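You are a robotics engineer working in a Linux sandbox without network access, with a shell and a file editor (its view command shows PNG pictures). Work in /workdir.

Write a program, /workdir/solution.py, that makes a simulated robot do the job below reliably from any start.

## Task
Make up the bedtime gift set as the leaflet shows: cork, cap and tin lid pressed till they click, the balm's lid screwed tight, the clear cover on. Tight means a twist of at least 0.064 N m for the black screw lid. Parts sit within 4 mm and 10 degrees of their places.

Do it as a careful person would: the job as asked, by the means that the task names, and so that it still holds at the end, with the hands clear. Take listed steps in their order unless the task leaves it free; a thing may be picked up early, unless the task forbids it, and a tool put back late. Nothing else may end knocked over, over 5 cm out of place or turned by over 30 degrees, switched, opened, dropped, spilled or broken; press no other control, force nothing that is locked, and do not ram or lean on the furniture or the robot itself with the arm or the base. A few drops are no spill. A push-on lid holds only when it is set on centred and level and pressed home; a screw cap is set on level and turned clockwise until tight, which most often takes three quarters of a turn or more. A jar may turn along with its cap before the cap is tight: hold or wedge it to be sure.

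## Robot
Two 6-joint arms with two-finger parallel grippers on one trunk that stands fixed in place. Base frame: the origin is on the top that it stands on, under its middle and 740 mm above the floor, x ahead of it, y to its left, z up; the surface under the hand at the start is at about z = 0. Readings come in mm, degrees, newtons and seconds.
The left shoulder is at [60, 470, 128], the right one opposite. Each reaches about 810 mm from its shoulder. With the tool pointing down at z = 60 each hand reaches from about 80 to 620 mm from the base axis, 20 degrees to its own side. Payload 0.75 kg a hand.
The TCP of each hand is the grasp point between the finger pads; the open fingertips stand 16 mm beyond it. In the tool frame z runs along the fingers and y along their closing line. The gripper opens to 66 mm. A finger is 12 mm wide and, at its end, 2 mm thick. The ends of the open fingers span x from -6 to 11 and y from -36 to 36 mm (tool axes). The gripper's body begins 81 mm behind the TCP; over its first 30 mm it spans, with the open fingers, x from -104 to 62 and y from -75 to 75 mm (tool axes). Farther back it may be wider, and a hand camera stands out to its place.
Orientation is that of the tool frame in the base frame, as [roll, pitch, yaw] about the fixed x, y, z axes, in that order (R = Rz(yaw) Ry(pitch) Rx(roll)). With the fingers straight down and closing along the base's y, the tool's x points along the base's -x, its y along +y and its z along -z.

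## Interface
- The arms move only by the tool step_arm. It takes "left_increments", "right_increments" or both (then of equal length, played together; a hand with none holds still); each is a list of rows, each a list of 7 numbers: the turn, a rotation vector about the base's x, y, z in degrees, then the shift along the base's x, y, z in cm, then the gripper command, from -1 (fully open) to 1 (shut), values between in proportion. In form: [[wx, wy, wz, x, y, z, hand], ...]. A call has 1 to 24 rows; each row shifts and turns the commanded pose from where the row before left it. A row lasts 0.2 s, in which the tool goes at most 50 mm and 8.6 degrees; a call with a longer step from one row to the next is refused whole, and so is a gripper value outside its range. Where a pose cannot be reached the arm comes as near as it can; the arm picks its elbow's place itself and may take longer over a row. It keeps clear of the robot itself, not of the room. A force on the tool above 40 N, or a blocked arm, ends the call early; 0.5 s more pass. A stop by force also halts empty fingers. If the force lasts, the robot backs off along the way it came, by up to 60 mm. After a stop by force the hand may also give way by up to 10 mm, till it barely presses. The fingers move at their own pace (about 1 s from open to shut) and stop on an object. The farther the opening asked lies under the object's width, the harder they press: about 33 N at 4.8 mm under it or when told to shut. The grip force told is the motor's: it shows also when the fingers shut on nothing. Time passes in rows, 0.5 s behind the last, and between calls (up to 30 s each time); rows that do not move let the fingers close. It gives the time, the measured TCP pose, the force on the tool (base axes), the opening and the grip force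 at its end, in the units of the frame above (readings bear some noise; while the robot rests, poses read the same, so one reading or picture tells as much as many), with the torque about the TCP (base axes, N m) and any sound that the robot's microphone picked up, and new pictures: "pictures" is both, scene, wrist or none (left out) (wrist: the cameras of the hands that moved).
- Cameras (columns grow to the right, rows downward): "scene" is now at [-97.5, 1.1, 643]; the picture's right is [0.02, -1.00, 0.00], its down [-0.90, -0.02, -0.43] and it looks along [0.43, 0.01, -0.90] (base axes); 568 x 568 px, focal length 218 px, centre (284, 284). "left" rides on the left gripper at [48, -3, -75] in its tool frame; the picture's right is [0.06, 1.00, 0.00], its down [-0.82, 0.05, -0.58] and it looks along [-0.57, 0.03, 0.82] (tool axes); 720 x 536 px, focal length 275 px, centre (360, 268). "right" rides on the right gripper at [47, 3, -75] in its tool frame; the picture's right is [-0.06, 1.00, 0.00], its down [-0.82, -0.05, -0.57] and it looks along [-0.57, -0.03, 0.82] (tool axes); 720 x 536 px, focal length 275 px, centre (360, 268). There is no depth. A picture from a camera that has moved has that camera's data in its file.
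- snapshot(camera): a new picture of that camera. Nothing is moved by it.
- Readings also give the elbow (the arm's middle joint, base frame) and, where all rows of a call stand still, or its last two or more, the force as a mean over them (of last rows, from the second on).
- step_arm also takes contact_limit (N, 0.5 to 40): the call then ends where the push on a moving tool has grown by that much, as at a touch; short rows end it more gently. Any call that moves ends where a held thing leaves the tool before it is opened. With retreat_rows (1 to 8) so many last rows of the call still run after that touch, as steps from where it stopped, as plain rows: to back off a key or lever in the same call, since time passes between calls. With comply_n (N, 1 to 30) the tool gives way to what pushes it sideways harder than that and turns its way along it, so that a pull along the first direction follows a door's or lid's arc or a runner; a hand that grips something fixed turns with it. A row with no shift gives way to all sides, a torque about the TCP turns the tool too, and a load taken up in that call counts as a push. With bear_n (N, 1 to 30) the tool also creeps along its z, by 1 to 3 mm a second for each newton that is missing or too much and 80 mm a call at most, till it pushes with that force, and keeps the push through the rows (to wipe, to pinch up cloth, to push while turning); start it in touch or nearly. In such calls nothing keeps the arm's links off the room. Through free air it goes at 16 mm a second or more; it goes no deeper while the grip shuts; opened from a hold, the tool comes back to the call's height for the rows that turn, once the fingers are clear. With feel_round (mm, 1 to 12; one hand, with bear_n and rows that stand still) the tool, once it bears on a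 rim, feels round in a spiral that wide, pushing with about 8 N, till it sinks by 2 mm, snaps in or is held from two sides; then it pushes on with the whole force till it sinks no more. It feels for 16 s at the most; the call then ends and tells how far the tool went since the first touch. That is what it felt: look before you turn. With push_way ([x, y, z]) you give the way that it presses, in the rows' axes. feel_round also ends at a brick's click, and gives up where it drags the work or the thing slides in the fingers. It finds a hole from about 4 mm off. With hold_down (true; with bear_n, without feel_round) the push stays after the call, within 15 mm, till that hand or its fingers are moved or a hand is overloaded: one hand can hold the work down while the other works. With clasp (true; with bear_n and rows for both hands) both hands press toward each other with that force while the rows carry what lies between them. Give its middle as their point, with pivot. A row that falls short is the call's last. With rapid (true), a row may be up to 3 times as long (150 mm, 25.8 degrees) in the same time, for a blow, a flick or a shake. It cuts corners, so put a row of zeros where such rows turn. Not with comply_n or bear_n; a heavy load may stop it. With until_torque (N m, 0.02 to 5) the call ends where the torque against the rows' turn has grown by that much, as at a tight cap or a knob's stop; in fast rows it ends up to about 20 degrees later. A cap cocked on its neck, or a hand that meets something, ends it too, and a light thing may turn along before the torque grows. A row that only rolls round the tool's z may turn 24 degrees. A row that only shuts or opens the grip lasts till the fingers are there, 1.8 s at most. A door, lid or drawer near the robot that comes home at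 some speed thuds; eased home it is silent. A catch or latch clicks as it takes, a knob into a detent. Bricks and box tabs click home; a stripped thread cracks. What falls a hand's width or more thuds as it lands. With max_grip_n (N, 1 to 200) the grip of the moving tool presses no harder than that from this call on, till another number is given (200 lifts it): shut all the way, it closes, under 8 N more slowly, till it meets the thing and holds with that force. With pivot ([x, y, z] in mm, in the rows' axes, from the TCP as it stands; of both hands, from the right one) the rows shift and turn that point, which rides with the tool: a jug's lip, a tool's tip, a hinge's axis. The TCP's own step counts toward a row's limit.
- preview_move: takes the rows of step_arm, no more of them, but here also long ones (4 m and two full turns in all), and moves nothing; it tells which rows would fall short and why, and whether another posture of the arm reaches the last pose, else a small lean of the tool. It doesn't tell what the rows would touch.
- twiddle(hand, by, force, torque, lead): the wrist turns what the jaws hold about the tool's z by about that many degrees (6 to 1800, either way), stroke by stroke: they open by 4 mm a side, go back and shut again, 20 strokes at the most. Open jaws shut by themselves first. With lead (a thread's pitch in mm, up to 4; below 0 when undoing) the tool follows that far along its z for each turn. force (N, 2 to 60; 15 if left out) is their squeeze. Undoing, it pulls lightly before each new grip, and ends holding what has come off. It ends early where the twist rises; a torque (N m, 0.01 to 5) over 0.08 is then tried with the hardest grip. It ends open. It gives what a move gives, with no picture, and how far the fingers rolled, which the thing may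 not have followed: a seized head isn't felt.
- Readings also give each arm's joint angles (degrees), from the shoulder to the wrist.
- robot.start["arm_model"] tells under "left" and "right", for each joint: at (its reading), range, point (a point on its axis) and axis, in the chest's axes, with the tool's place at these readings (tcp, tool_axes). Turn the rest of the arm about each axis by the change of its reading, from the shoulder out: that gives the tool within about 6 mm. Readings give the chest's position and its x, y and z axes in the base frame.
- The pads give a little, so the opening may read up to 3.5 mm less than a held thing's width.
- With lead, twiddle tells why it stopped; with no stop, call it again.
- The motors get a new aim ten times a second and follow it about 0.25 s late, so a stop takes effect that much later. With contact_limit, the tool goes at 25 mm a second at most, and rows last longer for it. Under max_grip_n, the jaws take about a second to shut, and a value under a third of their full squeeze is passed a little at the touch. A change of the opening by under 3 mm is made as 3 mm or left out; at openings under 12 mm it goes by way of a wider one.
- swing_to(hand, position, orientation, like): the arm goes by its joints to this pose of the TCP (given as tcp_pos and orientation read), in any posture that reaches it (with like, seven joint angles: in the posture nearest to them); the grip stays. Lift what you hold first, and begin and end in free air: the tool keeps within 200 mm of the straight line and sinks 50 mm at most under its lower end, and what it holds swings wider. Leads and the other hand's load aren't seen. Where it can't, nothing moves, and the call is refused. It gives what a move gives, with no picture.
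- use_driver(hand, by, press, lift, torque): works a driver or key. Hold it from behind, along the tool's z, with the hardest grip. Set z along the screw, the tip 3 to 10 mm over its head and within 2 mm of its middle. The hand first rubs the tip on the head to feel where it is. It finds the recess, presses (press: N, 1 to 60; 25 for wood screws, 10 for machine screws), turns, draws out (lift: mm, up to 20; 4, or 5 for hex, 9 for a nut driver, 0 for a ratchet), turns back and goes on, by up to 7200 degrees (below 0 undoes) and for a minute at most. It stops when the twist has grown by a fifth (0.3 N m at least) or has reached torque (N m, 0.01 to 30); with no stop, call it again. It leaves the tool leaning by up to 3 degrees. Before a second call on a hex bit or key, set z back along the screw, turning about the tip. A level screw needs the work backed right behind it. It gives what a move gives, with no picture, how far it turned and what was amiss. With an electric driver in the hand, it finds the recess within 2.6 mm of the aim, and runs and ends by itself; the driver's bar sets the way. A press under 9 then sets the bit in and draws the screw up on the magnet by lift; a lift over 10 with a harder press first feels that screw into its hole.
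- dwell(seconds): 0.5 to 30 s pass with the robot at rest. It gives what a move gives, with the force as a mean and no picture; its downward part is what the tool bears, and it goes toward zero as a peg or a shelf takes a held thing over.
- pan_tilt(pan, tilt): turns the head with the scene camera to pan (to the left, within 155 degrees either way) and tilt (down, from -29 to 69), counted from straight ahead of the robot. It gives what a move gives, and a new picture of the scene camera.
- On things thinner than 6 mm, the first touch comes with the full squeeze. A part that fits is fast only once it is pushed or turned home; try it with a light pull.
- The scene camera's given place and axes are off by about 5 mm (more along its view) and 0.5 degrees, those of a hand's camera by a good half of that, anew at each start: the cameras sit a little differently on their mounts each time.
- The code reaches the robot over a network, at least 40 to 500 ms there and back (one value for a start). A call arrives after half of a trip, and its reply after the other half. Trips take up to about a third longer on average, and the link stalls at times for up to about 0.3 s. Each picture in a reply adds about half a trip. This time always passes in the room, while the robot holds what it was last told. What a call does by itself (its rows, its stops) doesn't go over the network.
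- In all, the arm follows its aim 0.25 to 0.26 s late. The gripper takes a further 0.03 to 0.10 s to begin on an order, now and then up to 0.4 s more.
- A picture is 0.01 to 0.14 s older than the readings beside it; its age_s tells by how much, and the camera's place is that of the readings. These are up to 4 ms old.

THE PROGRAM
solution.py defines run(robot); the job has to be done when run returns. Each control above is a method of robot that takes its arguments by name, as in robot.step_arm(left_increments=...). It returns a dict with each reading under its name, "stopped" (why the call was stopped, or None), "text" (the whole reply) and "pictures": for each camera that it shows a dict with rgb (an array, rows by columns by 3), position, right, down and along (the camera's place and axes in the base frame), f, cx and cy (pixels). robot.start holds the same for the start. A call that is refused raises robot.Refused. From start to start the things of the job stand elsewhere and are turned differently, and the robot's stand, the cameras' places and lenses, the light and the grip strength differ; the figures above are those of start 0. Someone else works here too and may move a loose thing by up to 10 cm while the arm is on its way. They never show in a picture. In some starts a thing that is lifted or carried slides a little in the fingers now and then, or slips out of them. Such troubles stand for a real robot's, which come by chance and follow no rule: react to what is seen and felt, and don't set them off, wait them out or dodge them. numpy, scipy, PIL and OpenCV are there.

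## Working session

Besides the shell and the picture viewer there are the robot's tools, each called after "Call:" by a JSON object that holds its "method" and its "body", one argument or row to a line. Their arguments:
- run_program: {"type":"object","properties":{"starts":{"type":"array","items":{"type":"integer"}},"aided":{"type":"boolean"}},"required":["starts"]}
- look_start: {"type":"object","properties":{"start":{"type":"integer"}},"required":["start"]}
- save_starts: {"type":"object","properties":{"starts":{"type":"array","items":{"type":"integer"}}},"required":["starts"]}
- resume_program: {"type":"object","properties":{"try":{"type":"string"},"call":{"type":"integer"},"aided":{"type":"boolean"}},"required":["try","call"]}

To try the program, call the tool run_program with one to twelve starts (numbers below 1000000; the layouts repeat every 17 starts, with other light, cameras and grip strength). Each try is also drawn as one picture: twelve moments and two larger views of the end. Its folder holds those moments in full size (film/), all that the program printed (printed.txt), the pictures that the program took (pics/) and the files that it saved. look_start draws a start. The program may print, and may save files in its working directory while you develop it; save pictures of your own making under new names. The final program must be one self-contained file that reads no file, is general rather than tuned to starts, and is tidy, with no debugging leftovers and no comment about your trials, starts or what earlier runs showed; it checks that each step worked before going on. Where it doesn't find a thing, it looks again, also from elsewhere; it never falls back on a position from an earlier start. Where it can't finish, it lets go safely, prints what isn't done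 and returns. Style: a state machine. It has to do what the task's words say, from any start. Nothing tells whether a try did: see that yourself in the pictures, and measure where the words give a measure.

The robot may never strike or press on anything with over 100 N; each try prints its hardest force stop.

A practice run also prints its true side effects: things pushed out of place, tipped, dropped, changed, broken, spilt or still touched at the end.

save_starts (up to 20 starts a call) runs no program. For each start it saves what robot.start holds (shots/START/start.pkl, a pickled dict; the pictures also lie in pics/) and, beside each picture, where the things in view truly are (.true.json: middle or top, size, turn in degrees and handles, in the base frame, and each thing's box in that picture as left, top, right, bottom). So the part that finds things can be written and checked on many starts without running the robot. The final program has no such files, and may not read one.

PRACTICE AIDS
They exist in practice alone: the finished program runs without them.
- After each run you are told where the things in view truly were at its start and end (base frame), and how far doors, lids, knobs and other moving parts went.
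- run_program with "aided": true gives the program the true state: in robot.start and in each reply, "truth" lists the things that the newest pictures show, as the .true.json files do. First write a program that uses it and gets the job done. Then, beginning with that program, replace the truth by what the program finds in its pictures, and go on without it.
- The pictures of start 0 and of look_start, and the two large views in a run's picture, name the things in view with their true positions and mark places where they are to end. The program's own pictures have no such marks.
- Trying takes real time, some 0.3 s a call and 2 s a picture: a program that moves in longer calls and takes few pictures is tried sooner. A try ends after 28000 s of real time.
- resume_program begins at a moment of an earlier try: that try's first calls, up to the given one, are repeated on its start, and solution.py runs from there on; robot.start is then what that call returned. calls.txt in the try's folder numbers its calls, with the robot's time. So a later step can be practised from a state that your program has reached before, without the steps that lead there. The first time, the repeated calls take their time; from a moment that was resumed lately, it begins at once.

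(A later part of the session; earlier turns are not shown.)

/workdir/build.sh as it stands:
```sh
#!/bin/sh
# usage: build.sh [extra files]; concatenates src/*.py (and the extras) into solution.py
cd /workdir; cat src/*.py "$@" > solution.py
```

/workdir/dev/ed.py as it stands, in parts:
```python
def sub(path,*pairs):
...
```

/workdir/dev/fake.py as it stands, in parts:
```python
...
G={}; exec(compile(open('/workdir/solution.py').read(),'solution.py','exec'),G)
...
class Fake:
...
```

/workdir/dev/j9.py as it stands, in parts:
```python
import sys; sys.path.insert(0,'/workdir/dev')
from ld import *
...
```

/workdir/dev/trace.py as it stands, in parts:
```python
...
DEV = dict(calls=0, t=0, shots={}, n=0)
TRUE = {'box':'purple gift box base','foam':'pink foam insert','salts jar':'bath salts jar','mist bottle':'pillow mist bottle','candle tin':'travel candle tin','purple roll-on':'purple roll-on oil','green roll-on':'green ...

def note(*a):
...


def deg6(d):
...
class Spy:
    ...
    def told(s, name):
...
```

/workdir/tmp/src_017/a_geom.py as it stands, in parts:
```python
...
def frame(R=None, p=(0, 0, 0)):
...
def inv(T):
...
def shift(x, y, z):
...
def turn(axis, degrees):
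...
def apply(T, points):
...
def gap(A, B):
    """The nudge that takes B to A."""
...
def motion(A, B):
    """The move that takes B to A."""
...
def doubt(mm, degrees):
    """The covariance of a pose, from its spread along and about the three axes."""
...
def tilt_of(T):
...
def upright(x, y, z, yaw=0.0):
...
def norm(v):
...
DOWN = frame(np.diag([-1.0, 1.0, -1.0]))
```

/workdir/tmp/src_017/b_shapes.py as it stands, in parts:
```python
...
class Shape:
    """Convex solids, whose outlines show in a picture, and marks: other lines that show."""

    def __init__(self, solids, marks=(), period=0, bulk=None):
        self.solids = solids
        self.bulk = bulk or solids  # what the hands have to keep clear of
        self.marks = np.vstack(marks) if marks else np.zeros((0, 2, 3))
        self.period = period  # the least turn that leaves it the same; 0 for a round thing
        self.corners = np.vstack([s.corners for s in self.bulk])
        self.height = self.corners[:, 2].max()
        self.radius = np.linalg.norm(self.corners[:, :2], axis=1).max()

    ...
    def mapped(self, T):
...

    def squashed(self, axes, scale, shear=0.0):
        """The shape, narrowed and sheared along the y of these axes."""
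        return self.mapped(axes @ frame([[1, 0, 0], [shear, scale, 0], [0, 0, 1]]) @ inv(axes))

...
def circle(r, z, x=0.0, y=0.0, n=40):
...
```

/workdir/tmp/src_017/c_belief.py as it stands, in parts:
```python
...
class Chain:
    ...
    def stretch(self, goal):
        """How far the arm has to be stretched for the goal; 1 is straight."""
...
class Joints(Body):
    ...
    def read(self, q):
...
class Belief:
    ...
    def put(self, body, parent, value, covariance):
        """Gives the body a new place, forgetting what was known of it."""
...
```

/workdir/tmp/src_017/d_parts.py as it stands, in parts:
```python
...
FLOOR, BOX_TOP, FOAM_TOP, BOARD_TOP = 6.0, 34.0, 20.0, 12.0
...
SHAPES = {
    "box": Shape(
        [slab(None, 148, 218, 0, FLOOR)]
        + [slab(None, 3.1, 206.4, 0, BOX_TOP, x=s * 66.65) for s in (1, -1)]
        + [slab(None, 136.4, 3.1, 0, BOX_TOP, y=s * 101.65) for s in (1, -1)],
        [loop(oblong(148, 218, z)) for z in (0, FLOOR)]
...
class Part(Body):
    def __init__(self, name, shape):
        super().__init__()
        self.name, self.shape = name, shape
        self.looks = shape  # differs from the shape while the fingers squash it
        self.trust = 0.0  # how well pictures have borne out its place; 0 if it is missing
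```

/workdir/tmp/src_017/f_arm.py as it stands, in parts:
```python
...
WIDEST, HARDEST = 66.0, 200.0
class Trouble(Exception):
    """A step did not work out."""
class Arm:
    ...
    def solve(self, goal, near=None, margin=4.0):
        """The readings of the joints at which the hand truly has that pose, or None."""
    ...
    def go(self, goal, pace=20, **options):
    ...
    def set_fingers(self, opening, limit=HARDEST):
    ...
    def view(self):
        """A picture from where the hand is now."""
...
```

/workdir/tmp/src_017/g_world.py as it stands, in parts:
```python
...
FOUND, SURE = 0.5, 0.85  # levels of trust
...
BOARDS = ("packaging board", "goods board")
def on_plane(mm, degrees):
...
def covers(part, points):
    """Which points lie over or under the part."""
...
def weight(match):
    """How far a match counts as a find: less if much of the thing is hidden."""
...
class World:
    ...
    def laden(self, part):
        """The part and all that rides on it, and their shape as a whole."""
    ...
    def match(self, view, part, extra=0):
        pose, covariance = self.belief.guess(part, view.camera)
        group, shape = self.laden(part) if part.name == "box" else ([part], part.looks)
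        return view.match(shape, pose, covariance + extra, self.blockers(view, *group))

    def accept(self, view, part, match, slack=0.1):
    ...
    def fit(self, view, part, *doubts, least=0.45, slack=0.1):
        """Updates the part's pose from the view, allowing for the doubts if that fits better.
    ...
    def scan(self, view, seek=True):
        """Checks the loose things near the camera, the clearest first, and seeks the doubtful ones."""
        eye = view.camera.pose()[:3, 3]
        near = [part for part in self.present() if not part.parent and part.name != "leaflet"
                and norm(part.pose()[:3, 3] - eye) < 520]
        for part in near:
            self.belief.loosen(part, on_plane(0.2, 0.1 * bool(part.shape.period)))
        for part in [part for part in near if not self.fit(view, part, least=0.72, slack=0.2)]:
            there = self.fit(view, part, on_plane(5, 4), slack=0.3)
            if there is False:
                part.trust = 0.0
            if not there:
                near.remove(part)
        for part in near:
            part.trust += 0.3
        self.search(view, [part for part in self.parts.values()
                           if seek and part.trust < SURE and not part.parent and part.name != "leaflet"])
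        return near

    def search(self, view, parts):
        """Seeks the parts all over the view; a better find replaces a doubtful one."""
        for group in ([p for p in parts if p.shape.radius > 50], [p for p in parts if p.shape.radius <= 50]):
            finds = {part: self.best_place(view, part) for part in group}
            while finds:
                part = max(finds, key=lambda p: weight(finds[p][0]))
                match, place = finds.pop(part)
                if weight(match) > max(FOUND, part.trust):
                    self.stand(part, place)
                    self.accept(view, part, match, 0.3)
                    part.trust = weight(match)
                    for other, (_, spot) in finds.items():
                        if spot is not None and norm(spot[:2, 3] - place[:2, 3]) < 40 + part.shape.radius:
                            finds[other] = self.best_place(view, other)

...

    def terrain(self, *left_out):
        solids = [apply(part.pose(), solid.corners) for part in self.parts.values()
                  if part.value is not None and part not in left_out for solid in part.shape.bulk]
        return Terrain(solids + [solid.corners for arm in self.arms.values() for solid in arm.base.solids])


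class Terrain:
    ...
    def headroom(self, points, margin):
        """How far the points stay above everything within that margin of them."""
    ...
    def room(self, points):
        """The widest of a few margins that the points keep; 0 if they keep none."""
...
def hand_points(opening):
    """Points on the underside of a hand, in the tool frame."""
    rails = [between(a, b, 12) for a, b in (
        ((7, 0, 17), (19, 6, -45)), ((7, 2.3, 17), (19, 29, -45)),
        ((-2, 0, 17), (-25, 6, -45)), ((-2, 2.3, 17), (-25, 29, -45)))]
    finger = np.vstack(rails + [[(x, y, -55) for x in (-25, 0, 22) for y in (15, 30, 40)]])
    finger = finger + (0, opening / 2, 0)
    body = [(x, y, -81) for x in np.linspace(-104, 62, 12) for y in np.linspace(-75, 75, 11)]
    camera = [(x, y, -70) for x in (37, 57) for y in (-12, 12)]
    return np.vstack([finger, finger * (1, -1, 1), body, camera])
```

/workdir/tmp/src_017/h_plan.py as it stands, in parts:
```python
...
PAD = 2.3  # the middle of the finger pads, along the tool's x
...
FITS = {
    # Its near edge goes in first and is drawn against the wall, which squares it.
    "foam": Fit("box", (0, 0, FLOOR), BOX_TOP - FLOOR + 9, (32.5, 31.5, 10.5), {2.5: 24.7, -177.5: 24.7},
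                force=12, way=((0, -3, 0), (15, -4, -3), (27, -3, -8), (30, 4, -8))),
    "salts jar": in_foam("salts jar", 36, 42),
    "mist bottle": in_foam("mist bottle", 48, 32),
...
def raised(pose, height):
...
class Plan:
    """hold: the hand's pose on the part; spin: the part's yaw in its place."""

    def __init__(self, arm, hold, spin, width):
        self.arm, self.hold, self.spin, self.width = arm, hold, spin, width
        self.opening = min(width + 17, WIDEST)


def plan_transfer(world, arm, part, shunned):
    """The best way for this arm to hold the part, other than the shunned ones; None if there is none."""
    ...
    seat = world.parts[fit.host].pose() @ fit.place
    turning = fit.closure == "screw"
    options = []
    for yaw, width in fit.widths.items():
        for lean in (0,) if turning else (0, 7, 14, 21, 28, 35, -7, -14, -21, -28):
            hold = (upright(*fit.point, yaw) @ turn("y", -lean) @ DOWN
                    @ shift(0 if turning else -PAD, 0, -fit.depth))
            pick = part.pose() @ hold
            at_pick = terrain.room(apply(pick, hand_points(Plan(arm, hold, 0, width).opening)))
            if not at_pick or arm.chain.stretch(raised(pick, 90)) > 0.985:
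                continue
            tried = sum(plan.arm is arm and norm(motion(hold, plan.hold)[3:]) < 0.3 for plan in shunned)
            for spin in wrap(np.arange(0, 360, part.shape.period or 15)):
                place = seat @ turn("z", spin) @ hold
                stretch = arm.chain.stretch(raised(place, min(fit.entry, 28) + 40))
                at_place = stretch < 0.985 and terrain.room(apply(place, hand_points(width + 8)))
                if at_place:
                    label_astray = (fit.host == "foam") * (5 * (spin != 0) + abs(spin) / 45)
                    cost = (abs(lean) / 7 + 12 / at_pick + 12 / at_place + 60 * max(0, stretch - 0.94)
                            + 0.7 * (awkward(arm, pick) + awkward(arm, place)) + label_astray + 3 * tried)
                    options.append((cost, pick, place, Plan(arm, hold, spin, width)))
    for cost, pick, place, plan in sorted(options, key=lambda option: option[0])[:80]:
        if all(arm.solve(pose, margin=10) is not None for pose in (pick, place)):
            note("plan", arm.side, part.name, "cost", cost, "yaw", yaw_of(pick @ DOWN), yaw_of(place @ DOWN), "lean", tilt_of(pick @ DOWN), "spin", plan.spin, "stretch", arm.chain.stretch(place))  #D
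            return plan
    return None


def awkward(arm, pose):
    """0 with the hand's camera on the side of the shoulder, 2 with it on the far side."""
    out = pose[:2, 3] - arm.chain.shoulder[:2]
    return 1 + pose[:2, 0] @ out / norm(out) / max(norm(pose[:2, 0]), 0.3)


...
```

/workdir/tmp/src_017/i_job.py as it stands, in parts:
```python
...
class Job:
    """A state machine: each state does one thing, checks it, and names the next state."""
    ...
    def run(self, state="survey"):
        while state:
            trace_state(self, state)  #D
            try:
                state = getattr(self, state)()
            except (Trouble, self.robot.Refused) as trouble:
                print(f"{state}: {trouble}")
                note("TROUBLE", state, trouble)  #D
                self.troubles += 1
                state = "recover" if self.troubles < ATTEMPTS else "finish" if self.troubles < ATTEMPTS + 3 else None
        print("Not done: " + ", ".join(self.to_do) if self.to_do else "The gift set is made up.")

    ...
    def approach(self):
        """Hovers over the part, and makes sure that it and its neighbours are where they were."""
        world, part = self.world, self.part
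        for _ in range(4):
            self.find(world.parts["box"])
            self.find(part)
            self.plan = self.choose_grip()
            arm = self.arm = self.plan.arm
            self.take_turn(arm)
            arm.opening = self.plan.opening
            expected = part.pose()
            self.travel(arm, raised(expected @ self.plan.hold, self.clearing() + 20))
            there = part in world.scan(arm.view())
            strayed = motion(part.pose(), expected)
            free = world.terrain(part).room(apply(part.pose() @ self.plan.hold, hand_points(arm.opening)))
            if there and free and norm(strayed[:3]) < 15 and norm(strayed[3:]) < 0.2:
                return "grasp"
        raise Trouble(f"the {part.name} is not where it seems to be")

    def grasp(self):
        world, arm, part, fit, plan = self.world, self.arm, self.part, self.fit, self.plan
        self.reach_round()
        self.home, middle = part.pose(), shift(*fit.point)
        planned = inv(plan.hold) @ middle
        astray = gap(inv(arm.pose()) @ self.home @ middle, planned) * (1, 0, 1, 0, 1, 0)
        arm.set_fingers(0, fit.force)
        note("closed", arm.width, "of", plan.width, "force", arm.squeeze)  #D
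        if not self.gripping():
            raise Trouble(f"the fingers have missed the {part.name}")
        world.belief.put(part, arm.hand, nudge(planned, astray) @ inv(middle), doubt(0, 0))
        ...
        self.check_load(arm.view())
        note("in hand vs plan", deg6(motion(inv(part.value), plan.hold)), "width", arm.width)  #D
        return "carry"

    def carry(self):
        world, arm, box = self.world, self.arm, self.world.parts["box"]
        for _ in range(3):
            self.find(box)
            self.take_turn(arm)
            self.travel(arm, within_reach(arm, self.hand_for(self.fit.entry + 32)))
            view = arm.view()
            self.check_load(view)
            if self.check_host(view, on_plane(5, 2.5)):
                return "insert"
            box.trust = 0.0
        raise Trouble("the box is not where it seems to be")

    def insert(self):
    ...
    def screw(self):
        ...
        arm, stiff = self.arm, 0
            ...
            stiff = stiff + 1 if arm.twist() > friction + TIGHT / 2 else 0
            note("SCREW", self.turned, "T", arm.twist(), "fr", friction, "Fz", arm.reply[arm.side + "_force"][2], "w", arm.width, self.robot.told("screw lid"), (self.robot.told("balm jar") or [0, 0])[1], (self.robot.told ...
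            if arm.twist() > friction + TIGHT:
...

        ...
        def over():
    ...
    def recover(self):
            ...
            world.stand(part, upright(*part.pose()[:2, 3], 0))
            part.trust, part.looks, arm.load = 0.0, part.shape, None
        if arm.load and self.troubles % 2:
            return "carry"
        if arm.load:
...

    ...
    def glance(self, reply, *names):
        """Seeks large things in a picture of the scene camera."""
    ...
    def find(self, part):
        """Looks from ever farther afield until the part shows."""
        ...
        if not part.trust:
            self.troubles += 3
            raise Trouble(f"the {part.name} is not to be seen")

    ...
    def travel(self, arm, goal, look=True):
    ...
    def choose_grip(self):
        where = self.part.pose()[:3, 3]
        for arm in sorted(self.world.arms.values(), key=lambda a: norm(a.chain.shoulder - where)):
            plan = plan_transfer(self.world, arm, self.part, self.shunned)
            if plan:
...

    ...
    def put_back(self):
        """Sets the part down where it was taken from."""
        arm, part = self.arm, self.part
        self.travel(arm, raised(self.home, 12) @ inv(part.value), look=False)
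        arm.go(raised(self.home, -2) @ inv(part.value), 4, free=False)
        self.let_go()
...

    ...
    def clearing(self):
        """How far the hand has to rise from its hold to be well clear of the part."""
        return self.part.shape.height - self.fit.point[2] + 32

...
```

```bash
cd /workdir; cat dev/ed.py; cat > /tmp/e1.py <<'E'
import sys; sys.path.insert(0,'/workdir/dev')
from ed import sub
sub('/workdir/src/b_shapes.py',
('''    def __init__(self, solids, marks=(), period=0, bulk=None):
        self.solids = solids
''','''    def __init__(self, solids, marks=(), period=0, bulk=None, lying=None):
        self.solids = solids
        self.lying = lying  # for a thing on its side: the pose of its upright shape
'''),
('''    def squashed(self''','''    def fallen(self):
        """The shapes that it has when it lies on a side, with its top toward x."""
        for yaw in (0, 90) if self.period == 180 else (0,):
            pose = turn("y", 90) @ turn("z", yaw)
            pose = shift(-self.height / 2, 0, -apply(pose, self.corners)[:, 2].min()) @ pose
            shape = self.mapped(pose)
            yield Shape(shape.solids, [shape.marks], 360, lying=pose)

    def squashed(self'''))
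sub('/workdir/src/d_parts.py',
('''        self.trust = 0.0  # how well pictures have borne out its place; 0 if it is missing
''','''        self.stances = [shape]  # the shapes in which it is sought
        self.trust = 0.0  # how well pictures have borne out its place; 0 if it is missing

    def may_have_fallen(self):
        shape = SHAPES[self.name]
        if shape.radius < 30 and shape.height > 20:
            self.stances = [shape, *shape.fallen()]
'''))
sub('/workdir/src/g_world.py',
('''            there = self.fit(view, part, on_plane(5, 4), slack=0.3)
''','''            there = self.fit(view, part, on_plane(5, 4), least=0.4 if part.name == "box" else 0.45, slack=0.3)
'''),
('''                match, place = finds.pop(part)
                if weight(match) > max(FOUND, part.trust):
''','''                match, place, stance = finds.pop(part)
                if weight(match) > max(FOUND, part.trust):
                    part.shape = part.looks = stance
'''),
('''for other, (_, spot) in finds.items():''','''for other, (_, spot, _) in finds.items():'''),
('''        group, shape = self.laden(part)
        blockers = self.blockers(view, *group)
        half =''','''        """The best match of the part in the view, with its place and its stance."""
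        return max(((*self.locate(view, part, stance), stance) for stance in part.stances),
                   key=lambda find: weight(find[0]))

    def locate(self, view, part, stance):
        group, whole = self.laden(part)
        shape, blockers = stance if len(group) == 1 else whole, self.blockers(view, *group)
        half ='''),
('''    camera = [(x, y, -70) for x in (37, 57) for y in (-12, 12)]
    return np.vstack([finger, finger * (1, -1, 1), body, camera])''','''    camera = [(x, y, -70) for x in (37, 57) for y in (-12, 12)]
    wrist = [circle(r, z, n=12) for r, z in ((65, -125), (55, -170), (55, -215))]
    return np.vstack([finger, finger * (1, -1, 1), body, camera, *wrist])'''))
sub('/workdir/src/h_plan.py',
('''    """hold: the hand's pose on the part; spin: the part's yaw in its place."""

    def __init__(self, arm, hold, spin, width):
        self.arm, self.hold, self.spin, self.width = arm, hold, spin, width
        self.opening = min(width + 17, WIDEST)
''','''    """How a part is taken.

    hold is the hand's pose on the part, with the fingers closing on the point. spin is the part's yaw
    in its place; spot is where it is stood up, if it has fallen over.
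    """

    def __init__(self, arm, hold, point, width, spin=0.0, spot=None):
        self.arm, self.hold, self.point, self.width = arm, hold, point, width
        self.spin, self.spot = spin, spot
        self.opening = opening_for(width)


def opening_for(width):
    return min(width + 17, WIDEST)


def tried(shunned, arm, hold):
    """How often about this hold has gone wrong."""
    return sum(plan.arm is arm and norm(motion(hold, plan.hold)[3:]) < 0.3 for plan in shunned)
'''),
('hand_points(Plan(arm, hold, 0, width).opening)','hand_points(opening_for(width))'),
('''            tried = sum(plan.arm is arm and norm(motion(hold, plan.hold)[3:]) < 0.3 for plan in shunned)
''','''            failures = tried(shunned, arm, hold)
'''),
('label_astray + 3 * tried)','label_astray + 3 * failures)'),
('Plan(arm, hold, spin, width)))','Plan(arm, hold, fit.point, width, spin)))'),
('''def awkward(arm, pose):''','''def plan_righting(world, arm, part, shunned):
    """A way to take a fallen part aslant and to stand it on a free spot; None if there is none."""
    terrain, lying = world.terrain(part), part.shape.lying
    point, width = apply(lying, FITS[part.name].point), np.ptp(part.shape.corners[:, 1])
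    spots = sorted(world.free_spots(terrain), key=lambda spot: norm(spot - part.pose()[:3, 3]))[:20]
    options = []
    for yaw, lean in ((yaw, lean) for yaw in (0, 180) for lean in (22, 30, 38, 46)):
        hold = shift(*point) @ turn("y", lean) @ turn("z", yaw) @ DOWN @ shift(-PAD, 0, -12)
        pick = part.pose() @ hold
        at_pick, q = terrain.room(apply(pick, hand_points(opening_for(width)))), arm.solve(pick, margin=10)
        if not at_pick or q is None or arm.solve(raised(pick, 90)) is None:
            continue
        for spot in (upright(*spot, facing) for spot in spots for facing in range(0, 360, 30)):
            place = spot @ inv(lying) @ hold
            if terrain.room(apply(place, hand_points(width + 9))) == 12:
                ends = [arm.solve(raised(place, height), margin=10) for height in (0, 90)]
                if all(end is not None and abs(end[4]) > 0.35 for end in ends):
                    cost = (12 / at_pick + abs(lean - 38) / 15 + norm(ends[0] - q) + 3 * abs(ends[0][3])
                            + 3 * tried(shunned, arm, hold))
                    options.append((cost, Plan(arm, hold, point, width, spot=spot)))
    note("righting", arm.side, len(options), [(c, deg6(gap(p.spot, np.eye(4))), tilt_of(p.hold @ DOWN), np.degrees(arm.solve(part.pose() @ p.hold)), np.degrees(arm.solve(p.spot @ inv(lying) @ p.hold))) for c, p in sorted(options, key=lambda o: o[0])[:1]])  #D
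    return min(options, key=lambda option: option[0])[1] if options else None


def awkward(arm, pose):'''))
sub('/workdir/src/g_world.py',
('''    def terrain(self, *left_out):''','''    def free_spots(self, terrain):
        """Level places on the table or on a board, with room round them."""
        for x, y in np.mgrid[160:481:40, -440:441:40].reshape(2, -1).T:
            ring = circle(32, 0, x, y, n=12)
            under = np.any([covers(self.parts[name], ring) for name in BOARDS if self.parts[name].trust], axis=0)
            level = BOARD_TOP * np.all(under)
            if terrain.headroom(np.vstack([ring, (x, y, 0)]), 12) + level >= 0:
                yield np.array([x, y, level])

    def terrain(self, *left_out):'''))
sub('/workdir/src/i_job.py',
('''except (Trouble, self.robot.Refused) as trouble:''','''except (Trouble, self.robot.Refused, np.linalg.LinAlgError) as trouble:'''),
('''        self.home, middle = part.pose(), shift(*fit.point)''','''        self.home, middle = part.pose(), shift(*plan.point)'''),
('''"width", arm.width)  #D
        return "carry"
''','''"width", arm.width)  #D
        if norm(motion(part.value @ middle, planned)[:3]) > 9:
            self.put_back()
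            raise Trouble(f"the {part.name} has slid in the fingers")
        return "carry" if plan.spot is None else "stand_up"

    def stand_up(self):
        """Sets a part that had fallen over on its foot."""
        part = self.part
        self.world.belief.put(part, self.arm.hand, part.value @ part.shape.lying, doubt(1, 1))
        part.shape = part.looks = SHAPES[part.name]
        self.home = self.plan.spot
        self.put_back()
        return "approach"
'''),
('''            part.trust, part.looks, arm.load = 0.0, part.shape, None
        if arm.load and self.troubles % 2:''','''            part.trust, part.looks, arm.load = 0.0, part.shape, None
            part.may_have_fallen()
        if arm.load and self.troubles % 2 and self.plan.spot is None:'''),
('''            self.troubles += 3
''','''            self.troubles += 2
            part.may_have_fallen()
'''),
('''        where = self.part.pose()[:3, 3]
''','''        where = self.part.pose()[:3, 3]
        planner = plan_transfer if self.part.shape.lying is None else plan_righting
'''),
('plan = plan_transfer(self.world, arm, self.part, self.shunned)','plan = planner(self.world, arm, self.part, self.shunned)'),
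('''            there = part in world.scan(arm.view())
''','''            there = part in world.scan(arm.view()) and part.shape is stance
'''),
('''            expected = part.pose()
''','''            expected, stance = part.pose(), part.shape
'''),
('''        """Sets the part down where it was taken from."""
        arm, part = self.arm, self.part
        self.travel(arm, raised(self.home, 12) @ inv(part.value), look=False)
''','''        """Sets the part down at its home: where it was taken from, unless it is being stood up."""
        arm, part = self.arm, self.part
        away = gap(part.pose(), self.home)
        if norm(away[:2]) > 10 or norm(away[3:]) > 0.3:
            self.travel(arm, raised(self.home, 12) @ inv(part.value), look=False)
'''),
('self.part.shape.height - self.fit.point[2] + 32','self.part.shape.height - self.plan.point[2] + 32'))
E
python3 /tmp/e1.py; cat dev/fake.py | head -70
```

```text
def sub(path,*pairs):
    s=open(path).read()
    for a,b in pairs:
        assert s.count(a)==1,(path,a,s.count(a))
        s=s.replace(a,b)
    open(path,'w').write(s)
"""kinematic dry run of solution.py: vision stubbed, truth from the saved start"""
import sys,pickle,json,glob,os,numpy as np
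G={}; exec(compile(open('/workdir/solution.py').read(),'solution.py','exec'),G)
globals().update({k:v for k,v in G.items() if not k.startswith('__')})
class Fake:
    class Refused(Exception): pass
    def __init__(s,n):
        s.start=pickle.load(open(f'/workdir/shots/{n}/start.pkl','rb'))
        s.start['truth']=list({t['name']:t for f in glob.glob(f'/workdir/shots/{n}/pics/000_*.true.json') for t in json.load(open(f))['things']}.values())
        names=[t['name'] for t in s.start['truth']]
        for nm,c,top in (('gift goods board',[325,-360,6],12),('gift packaging board',[320,300,6],12),('gift set leaflet',[590,-30,133],265)):
            if nm not in names: s.start['truth'].append(dict(name=nm,centre=c,yaw=-90,tilt=0,foot_top_z=[0,top]))
        s.r=dict(s.start); s.ch={a:Chain(s.start,a) for a in('left','right')}; s.q={a:s.ch[a].at.copy() for a in s.ch}; s.T={a:s.ch[a].forward(s.q[a])[0] for a in s.ch}; s.t=0
    def step_arm(s,**k):
        for a in s.ch:
            rows=k.get(a+'_increments')
            if not rows: continue
            assert 1<=len(rows)<=24
            for r in rows:
                assert norm(r[:3])<=8.6 and norm(r[3:6])<=5 and -1<=r[6]<=1
                s.T[a]=nudge(s.T[a],np.r_[np.array(r[3:6])*10,np.radians(r[:3])]); q=s.ch[a].inverse(s.T[a],s.q[a]); s.q[a]=s.q[a] if q is None else q
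            s.t+=.2*len(rows)+.9; T=s.ch[a].forward(s.q[a])[0]
            s.r[a+'_tcp_pos']=T[:3,3].tolist(); s.r[a+'_orientation']=Rotation.from_matrix(T[:3,:3]).as_euler('xyz',degrees=True).tolist()
            s.r[a+'_joint angles']=np.insert(np.degrees(s.q[a]),2,0).tolist(); s.r[a+'_grip_width']=(1-r[6])*33; s.r[a+'_gripper_force']=20
            s.roll=getattr(s,'roll',0)+(-sum(x[2] for x in rows) if len(rows)<=3 and r[6]==1 and norm(rows[0][3:6])<.01 else 0); s.r[a+'_wrist_torque']=[0,0,.3 if s.roll>350 else .05]
            s.r['heard']='snap' if r[6]==1 and len(rows)==4 else None
        s.r['time_s']=s.t; s.r.pop('arm_model',0); return dict(s.r)
    def twiddle(s,**k): return dict(s.r,text='tight')
    def swing_to(s,**k): return dict(s.r)
    def pan_tilt(s,**k): return dict(s.r)
G['PLAY'][:]=1e-9; G['SAG'][:]=0
G['World'].fit=lambda *a,**k:True
G['World'].scan=lambda s,*a,**k:s.present()
G['Arm'].view=lambda s:None; G['World'].fit_squash=lambda *a:None; G['Shape'].squashed=lambda s,*a:s
G['Job'].gripping=lambda s:True
def glance(j,*a):
    for n,p in j.world.parts.items():
        T=j.robot.pose(n)
        if p.value is None and T is not None: j.world.belief.put(p,None,T,doubt(1,1)); p.trust=1
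G['Job'].glance=glance
G['checkpoint']=lambda *a:None
os.makedirs('/tmp/fake',exist_ok=True); os.chdir('/tmp/fake')
for n in map(int,sys.argv[1:]):
    open('log.txt','w'); f=Fake(n); t=time.process_time(); G['DEV']['calls']=0
    G['run'](f); print(n,'sim',round(f.t),'cpu',round(time.process_time()-t),'calls',G['DEV']['calls'],flush=True)
```

```bash
cd /workdir; python3 - <<'E'
import sys; sys.path.insert(0,'/workdir/dev')
from ed import sub
sub('/workdir/src/i_job.py',
('''        if norm(motion(part.value @ middle, planned)[:3]) > 9:
            self.put_back()
            raise Trouble(f"the {part.name} has slid in the fingers")
''','''        if norm(motion(part.value @ middle, planned)[:3]) > 9 and self.troubles < 3:
            print(f"The {part.name} has slid in the fingers; it is taken anew.")
            self.troubles += 1
            self.put_back()
            return "approach"
'''))
E
cat > dev/exp_drop.py <<'E'


class DropJob(Job):
    """drops parts on purpose, to practise standing them up"""
    def survey(self):
        state = Job.survey(self)
        self.dice = np.random.default_rng(int(abs(self.world.parts['box'].pose()[0, 3]) * 100))
        names = ['green roll-on', 'purple roll-on', 'mist bottle', 'tea caddy', 'salts jar', 'balm jar', 'candle tin', 'spray cap']
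        self.to_do = [str(n) for n in self.dice.choice(names, 3, replace=False, p=[.17, .17, .2, .14, .1, .08, .07, .07])]
        self.dropped = set()
        print(self.to_do)
        return state

    def carry(self):
        arm, part = self.arm, self.part
        if part.name in self.dropped:
            note('DONE', part.name, self.robot.told(part.name)); print('done', part.name, self.troubles, self.robot.told(part.name))
            self.put_back(); self.to_do.pop(0)
            return 'choose'
        self.dropped.add(part.name)
        spots = sorted(self.world.free_spots(self.world.terrain(part)), key=lambda s: norm(s - self.home[:3, 3]))
        spot = spots[self.dice.integers(1, 5)]
        lean = turn('z', self.dice.uniform(0, 360))
        lean = lean @ turn('x', 18 if part.shape.height > 65 else 32) @ inv(lean)
        try:
            self.travel(arm, shift(*spot + (0, 0, 45)) @ lean @ frame(part.pose()[:3, :3]) @ inv(part.value), look=False)
            arm.set_fingers(66)
            arm.go(raised(arm.pose(), 60))
        except Trouble as t:
            note('drop failed', t)
        note('DROP', part.name, spot)
        raise Trouble('dropped')

    def approach(self):
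        note('truly', self.part.name, self.robot.told(self.part.name))
        return Job.approach(self)


def run(robot):
    DropJob(Spy(robot)).run()
E
./build.sh dev/trace.py dev/main.py; python3 dev/fake.py 7; python3 - <<'E'
# offline: how often is there a righting plan?
import sys,os,time
sys.argv=['x']; exec(open('/workdir/dev/fake.py').read())
f=Fake(3); job=G['Job'](G['Spy'](f)); job.glance(None); w=job.world
rng=np.random.default_rng(0); open('log.txt','w')
spots=list(w.free_spots(w.terrain())); print(len(spots))
for name in ('green roll-on','mist bottle','tea caddy','candle tin','spray cap'):
    p=w.parts[name]; p.may_have_fallen(); old=p.value; ok=0; t=time.time()
    for k in range(12):
        s=spots[rng.integers(len(spots))]; p.shape=p.looks=p.stances[-1]; p.value=upright(*s,rng.uniform(0,360))
        ok+=any(G['plan_righting'](w,a,p,[]) for a in sorted(w.arms.values(),key=lambda a:norm(a.chain.shoulder-s)))
    print(name,ok,'/12',round((time.time()-t)/12,1),'s'); p.shape=p.looks=p.stances[0]; p.value=old
E
cut -c1-260 /tmp/fake/log.txt | sed 's/array//g; s/ \+/ /g' | head -24
```

```text
The gift set is made up.
7 sim 599 cpu 18 calls 275
20
green roll-on 8 /12 1.2 s
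mist bottle 6 /12 1.3 s
tea caddy 8 /12 1.4 s
candle tin 5 /12 1.0 s
spray cap 6 /12 0.5 s
 0 0 righting left 0 []
 0 0 righting right 0 []
 0 0 righting left 135 [(np.float64(5.018043918767701), ([ 320., 440., 0., -0., -0., -150.]), np.float64(38.00000000000001), ([-0.91, 36.95, 84.26, 8.51, 95.95, 11.81]), ([ -7.42, 24.17, 105.88, 17.83, 99.21, -162.73]))]
 0 0 righting right 205 [(np.float64(5.091813126291246), ([ 160., -160., 0., 0., 0., -60.]), np.float64(38.00000000000001), ([ 54.13, 5.53, 138.06, 68.17, 34.45, -116.43]), ([ 88.03, 31.91, 92.76, -25.21, 101.56, -26.42
 0 0 righting right 103 [(np.float64(4.844922964518398), ([ 160., -160., 0., 0., 0., -60.]), np.float64(38.00000000000001), ([ 46.27, 13.37, 125.7 , 44.31, 59.34, -131.97]), ([ 88.03, 31.91, 92.76, -25.21, 101.56, -26.42
 0 0 righting left 0 []
 0 0 righting right 103 [(np.float64(6.06407325726737), ([ 160., -160., 0., 0., 0., -30.]), np.float64(29.999999999999993), ([ 50.26, 39.15, 75.98, 23.81, 41.42, -47.11]), ([ 98.49, 27.73, 106.69, -42.73, 92.06, -34.06]))]
 0 0 righting left 0 []
 0 0 righting right 0 []
 0 0 righting left 0 []
 0 0 righting right 0 []
 0 0 righting left 135 [(np.float64(4.952909763529983), ([ 320., 440., 0., -0., -0., -150.]), np.float64(38.00000000000001), ([ 3. , 45.31, 68.3 , 2.52, 104.35, 3.71]), ([ -7.42, 24.17, 105.88, 17.83, 99.21, -1
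 0 0 righting left 135 [(np.float64(5.439136262679441), ([ 280., 440., 0., -0., -0., -150.]), np.float64(38.00000000000001), ([ -0.14, 25.02, 106.33, 7.34, 86.13, 8.91]), ([ -8.22, 18.59, 115.6 , 17.05, 95.45, -164.56]
 0 0 righting left 0 []
 0 0 righting right 87 [(np.float64(4.597086352834921), ([ 160., -160., 0., 0., 0., -60.]), np.float64(38.00000000000001), ([ 48.31, 47.84, 62.82, 31.85, 41.12, -53.45]), ([ 88.03, 31.91, 92.76, -25.21, 101.56, -26.42]))]
 0 0 righting left 0 []
 0 0 righting right 0 []
 0 0 righting right 205 [(np.float64(4.578989829116505), ([ 440., 40., 0., 0., 0., 60.]), np.float64(46.0), ([ 94.75, 9.49, 138.41, -69.68, 48.99, 136.06]), ([ 51.28, 35.07, 82.02, 17.82, 20.09, 156.87]))]
 0 0 righting right 254 [(np.float64(3.369149428187342), ([ 400., 80., 0., 0., 0., 60.]), np.float64(46.0), ([ 95.26, 29.54, 101.81, -37.68, 80.6 , -39.64]), ([57.79, 37.45, 77.79, 4.28, 20.88, -5.63]))]
 0 0 righting left 197 [(np.float64(4.314581162187854), ([440., -80., 0., 0., 0., -60.]), np.float64(46.0), ([ 0.42, 17.61, 123.8 , 7.65, 84.2 , 6.58]), ([ 54.09, 41.87, 69.57, 9.74, 25.08, -13.15]))]
 0 0 righting right 254 [(np.float64(4.76649375340965), ([ 400., 80., 0., 0., 0., 60.]), np.float64(46.0), ([ 81.83, -3.34, 157.27, -140.13, 23.09, -23.1 ]), ([57.79, 37.45, 77.79, 4.28, 20.88, -5.63]))]
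 0 0 righting right 254 [(np.float64(4.186699019896118), ([ 400., 80., 0., 0., 0., 60.]), np.float64(46.0), ([ 88.85, 8.81, 139. , -106.35, 26.09, -45.3 ]), ([57.79, 37.45, 77.79, 4.28, 20.88, -5.63]))]
 0 0 righting left 0 []
 0 0 righting right 0 []
```

```bash
cd /workdir; python3 - <<'E'
import sys,re; sys.path.insert(0,'/workdir/dev')
from ed import sub
s=open('src/h_plan.py').read()
a=s.index('def plan_righting'); b=s.index('def awkward')
s=s[:a]+'''def plan_righting(world, arm, part, shunned):
    """A way to take a fallen part aslant and stand it on a free spot, or else to lay it where that can be done."""
    terrain, lying = world.terrain(part), part.shape.lying
    point, width = apply(lying, FITS[part.name].point), np.ptp(part.shape.corners[:, 1])
    spots = sorted(world.free_spots(terrain, part.shape.radius), key=lambda spot: norm(spot - arm.chain.shoulder))
    spots = [upright(*spot, facing) for spot in spots[:24] for facing in range(0, 360, 30)]

    def hold_at(lean, yaw):
        return shift(*point) @ turn("y", lean) @ turn("z", yaw) @ DOWN @ shift(-PAD, 0, -12)

    def strain(pose):
        """Grows with a tight place and a twisted wrist; infinite where the hand cannot go."""
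        room = terrain.room(apply(pose, hand_points(opening_for(width))))
        q = arm.solve(pose, margin=10) if room and arm.chain.stretch(raised(pose, 120)) < 0.985 else None
        return np.inf if q is None or q[4] < 0.5 or abs(q[3]) > 1 else 12 / room + 3 * abs(q[3]) + abs(q[5]) / 3

    for stood, leans in ((True, (30, 38, 46)), (False, (0, 15, -15))):
        options = []
        for hold in (hold_at(lean, yaw) for lean in leans for yaw in (0, 180)):
            at_pick = strain(part.pose() @ hold) + 3 * tried(shunned, arm, hold)
            for spot in spots if at_pick < np.inf else ():
                cost = (at_pick + strain(spot @ inv(lying) @ hold) if stood else
                        at_pick + strain(spot @ hold_at(38, 180)) + strain(spot @ hold))
                options.append((cost, Plan(arm, hold, point, width, spot=spot, stood=stood)))
        cost, plan = min(options, key=lambda option: option[0], default=(np.inf, None))
        if cost < np.inf:
            note("righting", arm.side, stood, cost, deg6(gap(plan.spot, np.eye(4))), tilt_of(plan.hold @ DOWN), np.degrees(arm.solve(part.pose() @ plan.hold)), np.degrees(arm.solve(plan.spot @ (inv(lying) if stood else np.eye(4)) @ plan.hold)))  #D
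            return plan
    return None


'''+s[b:]
open('src/h_plan.py','w').write(s)
sub('src/h_plan.py',
('''    in its place; spot is where it is stood up, if it has fallen over.
''','''    in its place. A part that has fallen over is taken to the spot instead, and stood there or laid.
'''),
('''width, spin=0.0, spot=None):''','''width, spin=0.0, spot=None, stood=False):'''),
('''self.spin, self.spot = spin, spot''','''self.spin, self.spot, self.stood = spin, spot, stood'''))
sub('src/g_world.py',
('''def free_spots(self, terrain):
        """Level places on the table or on a board, with room round them."""
        for x, y in np.mgrid[160:481:40, -440:441:40].reshape(2, -1).T:
            ring = circle(32, 0, x, y, n=12)
''','''def free_spots(self, terrain, radius):
        """Level places of that radius on the table or on a board, with room round them."""
        for x, y in np.mgrid[110:471:40, -440:441:40].reshape(2, -1).T:
            ring = circle(radius, 0, x, y, n=12)
'''))
sub('src/i_job.py',
('''        """Sets a part that had fallen over on its foot."""
        part = self.part
        self.world.belief.put(part, self.arm.hand, part.value @ part.shape.lying, doubt(1, 1))
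        part.shape = part.looks = SHAPES[part.name]
''','''        """Sets a part that had fallen over on its foot, or lays it ready for that."""
        part = self.part
        if self.plan.stood:
            self.world.belief.put(part, self.arm.hand, part.value @ part.shape.lying, doubt(1, 1))
            part.shape = part.looks = SHAPES[part.name]
'''))
sub('dev/exp_drop.py',('self.world.free_spots(self.world.terrain(part))','self.world.free_spots(self.world.terrain(part), 45)'))
E
cat > dev/r1.py <<'E'
import sys,os,time
sys.argv=['x']; exec(open('/workdir/dev/fake.py').read())
open('log.txt','w')
for start in (3,8):
  f=Fake(start); job=G['Job'](G['Spy'](f)); job.glance(None); w=job.world
  rng=np.random.default_rng(0)
  spots=list(w.free_spots(w.terrain(),36)); print(len(spots), len(list(w.free_spots(w.terrain(),48))))
  for name in ('green roll-on','mist bottle','tea caddy','candle tin','spray cap'):
    p=w.parts[name]; p.may_have_fallen(); old=p.value; out=''; t=time.time()
    for k in range(10):
        s=spots[rng.integers(len(spots))] if k%2 else old[:3,3]; p.shape=p.looks=p.stances[-1]; p.value=upright(*s,rng.uniform(0,360))
        for n in range(1,4):
            plan=next(filter(None,(G['plan_righting'](w,a,p,[]) for a in sorted(w.arms.values(),key=lambda a:norm(a.chain.shoulder-p.value[:3,3])))),None)
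            if not plan or plan.stood: break
            p.value=plan.spot
        out+=str(n) if plan and plan.stood else '-' if n==1 else 'x'
    print(name,out,round((time.time()-t)/10,1),'s'); p.shape=p.looks=p.stances[0]; p.value=old
E
./build.sh dev/trace.py dev/main.py; python3 dev/r1.py;  cut -c1-260 /tmp/fake/log.txt | sed 's/array//g; s/ \+/ /g' | head -12
```

```text
28 20
green roll-on -122-222-2 3.6 s
mist bottle 12112-1221 2.5 s
tea caddy 2122222121 2.6 s
candle tin 2121212121 2.6 s
spray cap 2121221111 3.5 s
37 22
green roll-on -221-12--1 1.7 s
mist bottle 1211211221 2.9 s
tea caddy 2122222122 5.6 s
candle tin 2221212121 3.6 s
spray cap 212222111- 4.8 s
 0 0 righting right True 4.19 [ 110. -200. 0. -0. -0. -90.] 30.00 [ 54.1 24.84 101.92 18.89 77.92 -148.74] [ 83.74 34.86 93.03 -5.83 111.9 -5.35]
 0 0 righting right False 9.79 [110. -80. 0. 0. 0. 60.] 0.00 [ 34.09 13.49 111.27 0.02 55.28 28.09] [ 81.68 20.47 103. 0.02 56.58 21.64]
 0 0 righting right True 3.74 [ 110. -200. 0. -0. -0. -90.] 30.00 [ 77.43 39.02 76.22 8.62 93.52 -164.28] [ 83.74 34.86 93.03 -5.83 111.9 -5.35]
 0 0 righting right False 5.50 [110. -80. 0. 0. 0. 60.] 0.00 [ 82.08 21.24 101.72 0.02 57. 149.26] [ 81.68 20.47 103. 0.02 56.58 21.64]
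 0 0 righting right True 3.74 [ 110. -200. 0. -0. -0. -90.] 30.00 [ 77.43 39.02 76.22 8.62 93.52 -164.28] [ 83.74 34.86 93.03 -5.83 111.9 -5.35]
 0 0 righting right False 5.52 [110. -80. 0. 0. 0. 60.] 0.00 [ 66.59 6.82 123.98 -0.02 49.25 -16.05] [ 81.93 19.77 104.14 -0.02 56.05 -158.09]
 0 0 righting right True 3.74 [ 110. -200. 0. -0. -0. -90.] 30.00 [ 77.43 39.02 76.22 8.62 93.52 -164.28] [ 83.74 34.86 93.03 -5.83 111.9 -5.35]
 0 0 righting right False 7.56 [110. -80. 0. 0. 0. 60.] 0.00 [ 36.67 7.99 119.36 -0.02 52.61 -159.05] [ 81.68 20.47 103. 0.02 56.58 21.64]
 0 0 righting right True 3.74 [ 110. -200. 0. -0. -0. -90.] 30.00 [ 77.43 39.02 76.22 8.62 93.52 -164.28] [ 83.74 34.86 93.03 -5.83 111.9 -5.35]
 0 0 righting left False 5.87 [110. 40. 0. 0. 0. -60.] 15.00 [ 5.17 -16.82 152.91 9.29 30. -25.74] [ 85.39 19.58 105.99 -9.65 41.27 31.86]
 0 0 righting left True 3.72 [ 390. 440. 0. 0. 0. 180.] 38.00 [ 77.56 54.53 49.79 11.53 111.91 -161.7 ] [ 3.48 39.11 79.28 2.98 113.57 3.27]
 0 0 righting left False 8.63 [110. 40. 0. 0. 0. -60.] 15.00 [ 0.52 -0.66 135.74 19.44 36.95 -65.65] [ 85.39 19.58 105.99 -9.65 41.27 31.86]
```

```bash
cd /workdir; sed -i 's/np.mgrid\[110:471:40, -440:441:40\]/np.mgrid[140:471:30, -450:451:30]/; ' src/g_world.py; sed -i 's/for spot in spots\[:24\] for facing/for spot in spots[:48:2] for facing/' src/h_plan.py; ./build.sh dev/trace.py dev/main.py; python3 dev/r1.py; ./build.sh dev/trace.py dev/exp_drop.py
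```

```text
36 18
green roll-on -121-222-2 1.3 s
mist bottle 1211211221 1.2 s
tea caddy 22222-2-2- 1.8 s
candle tin 2-21212221 2.0 s
spray cap 2121221111 2.6 s
48 29
green roll-on -221-222-2 2.3 s
mist bottle 1211211222 2.0 s
tea caddy 222-222122 3.4 s
candle tin 2221212121 1.8 s
spray cap 2222221212 3.5 s
```

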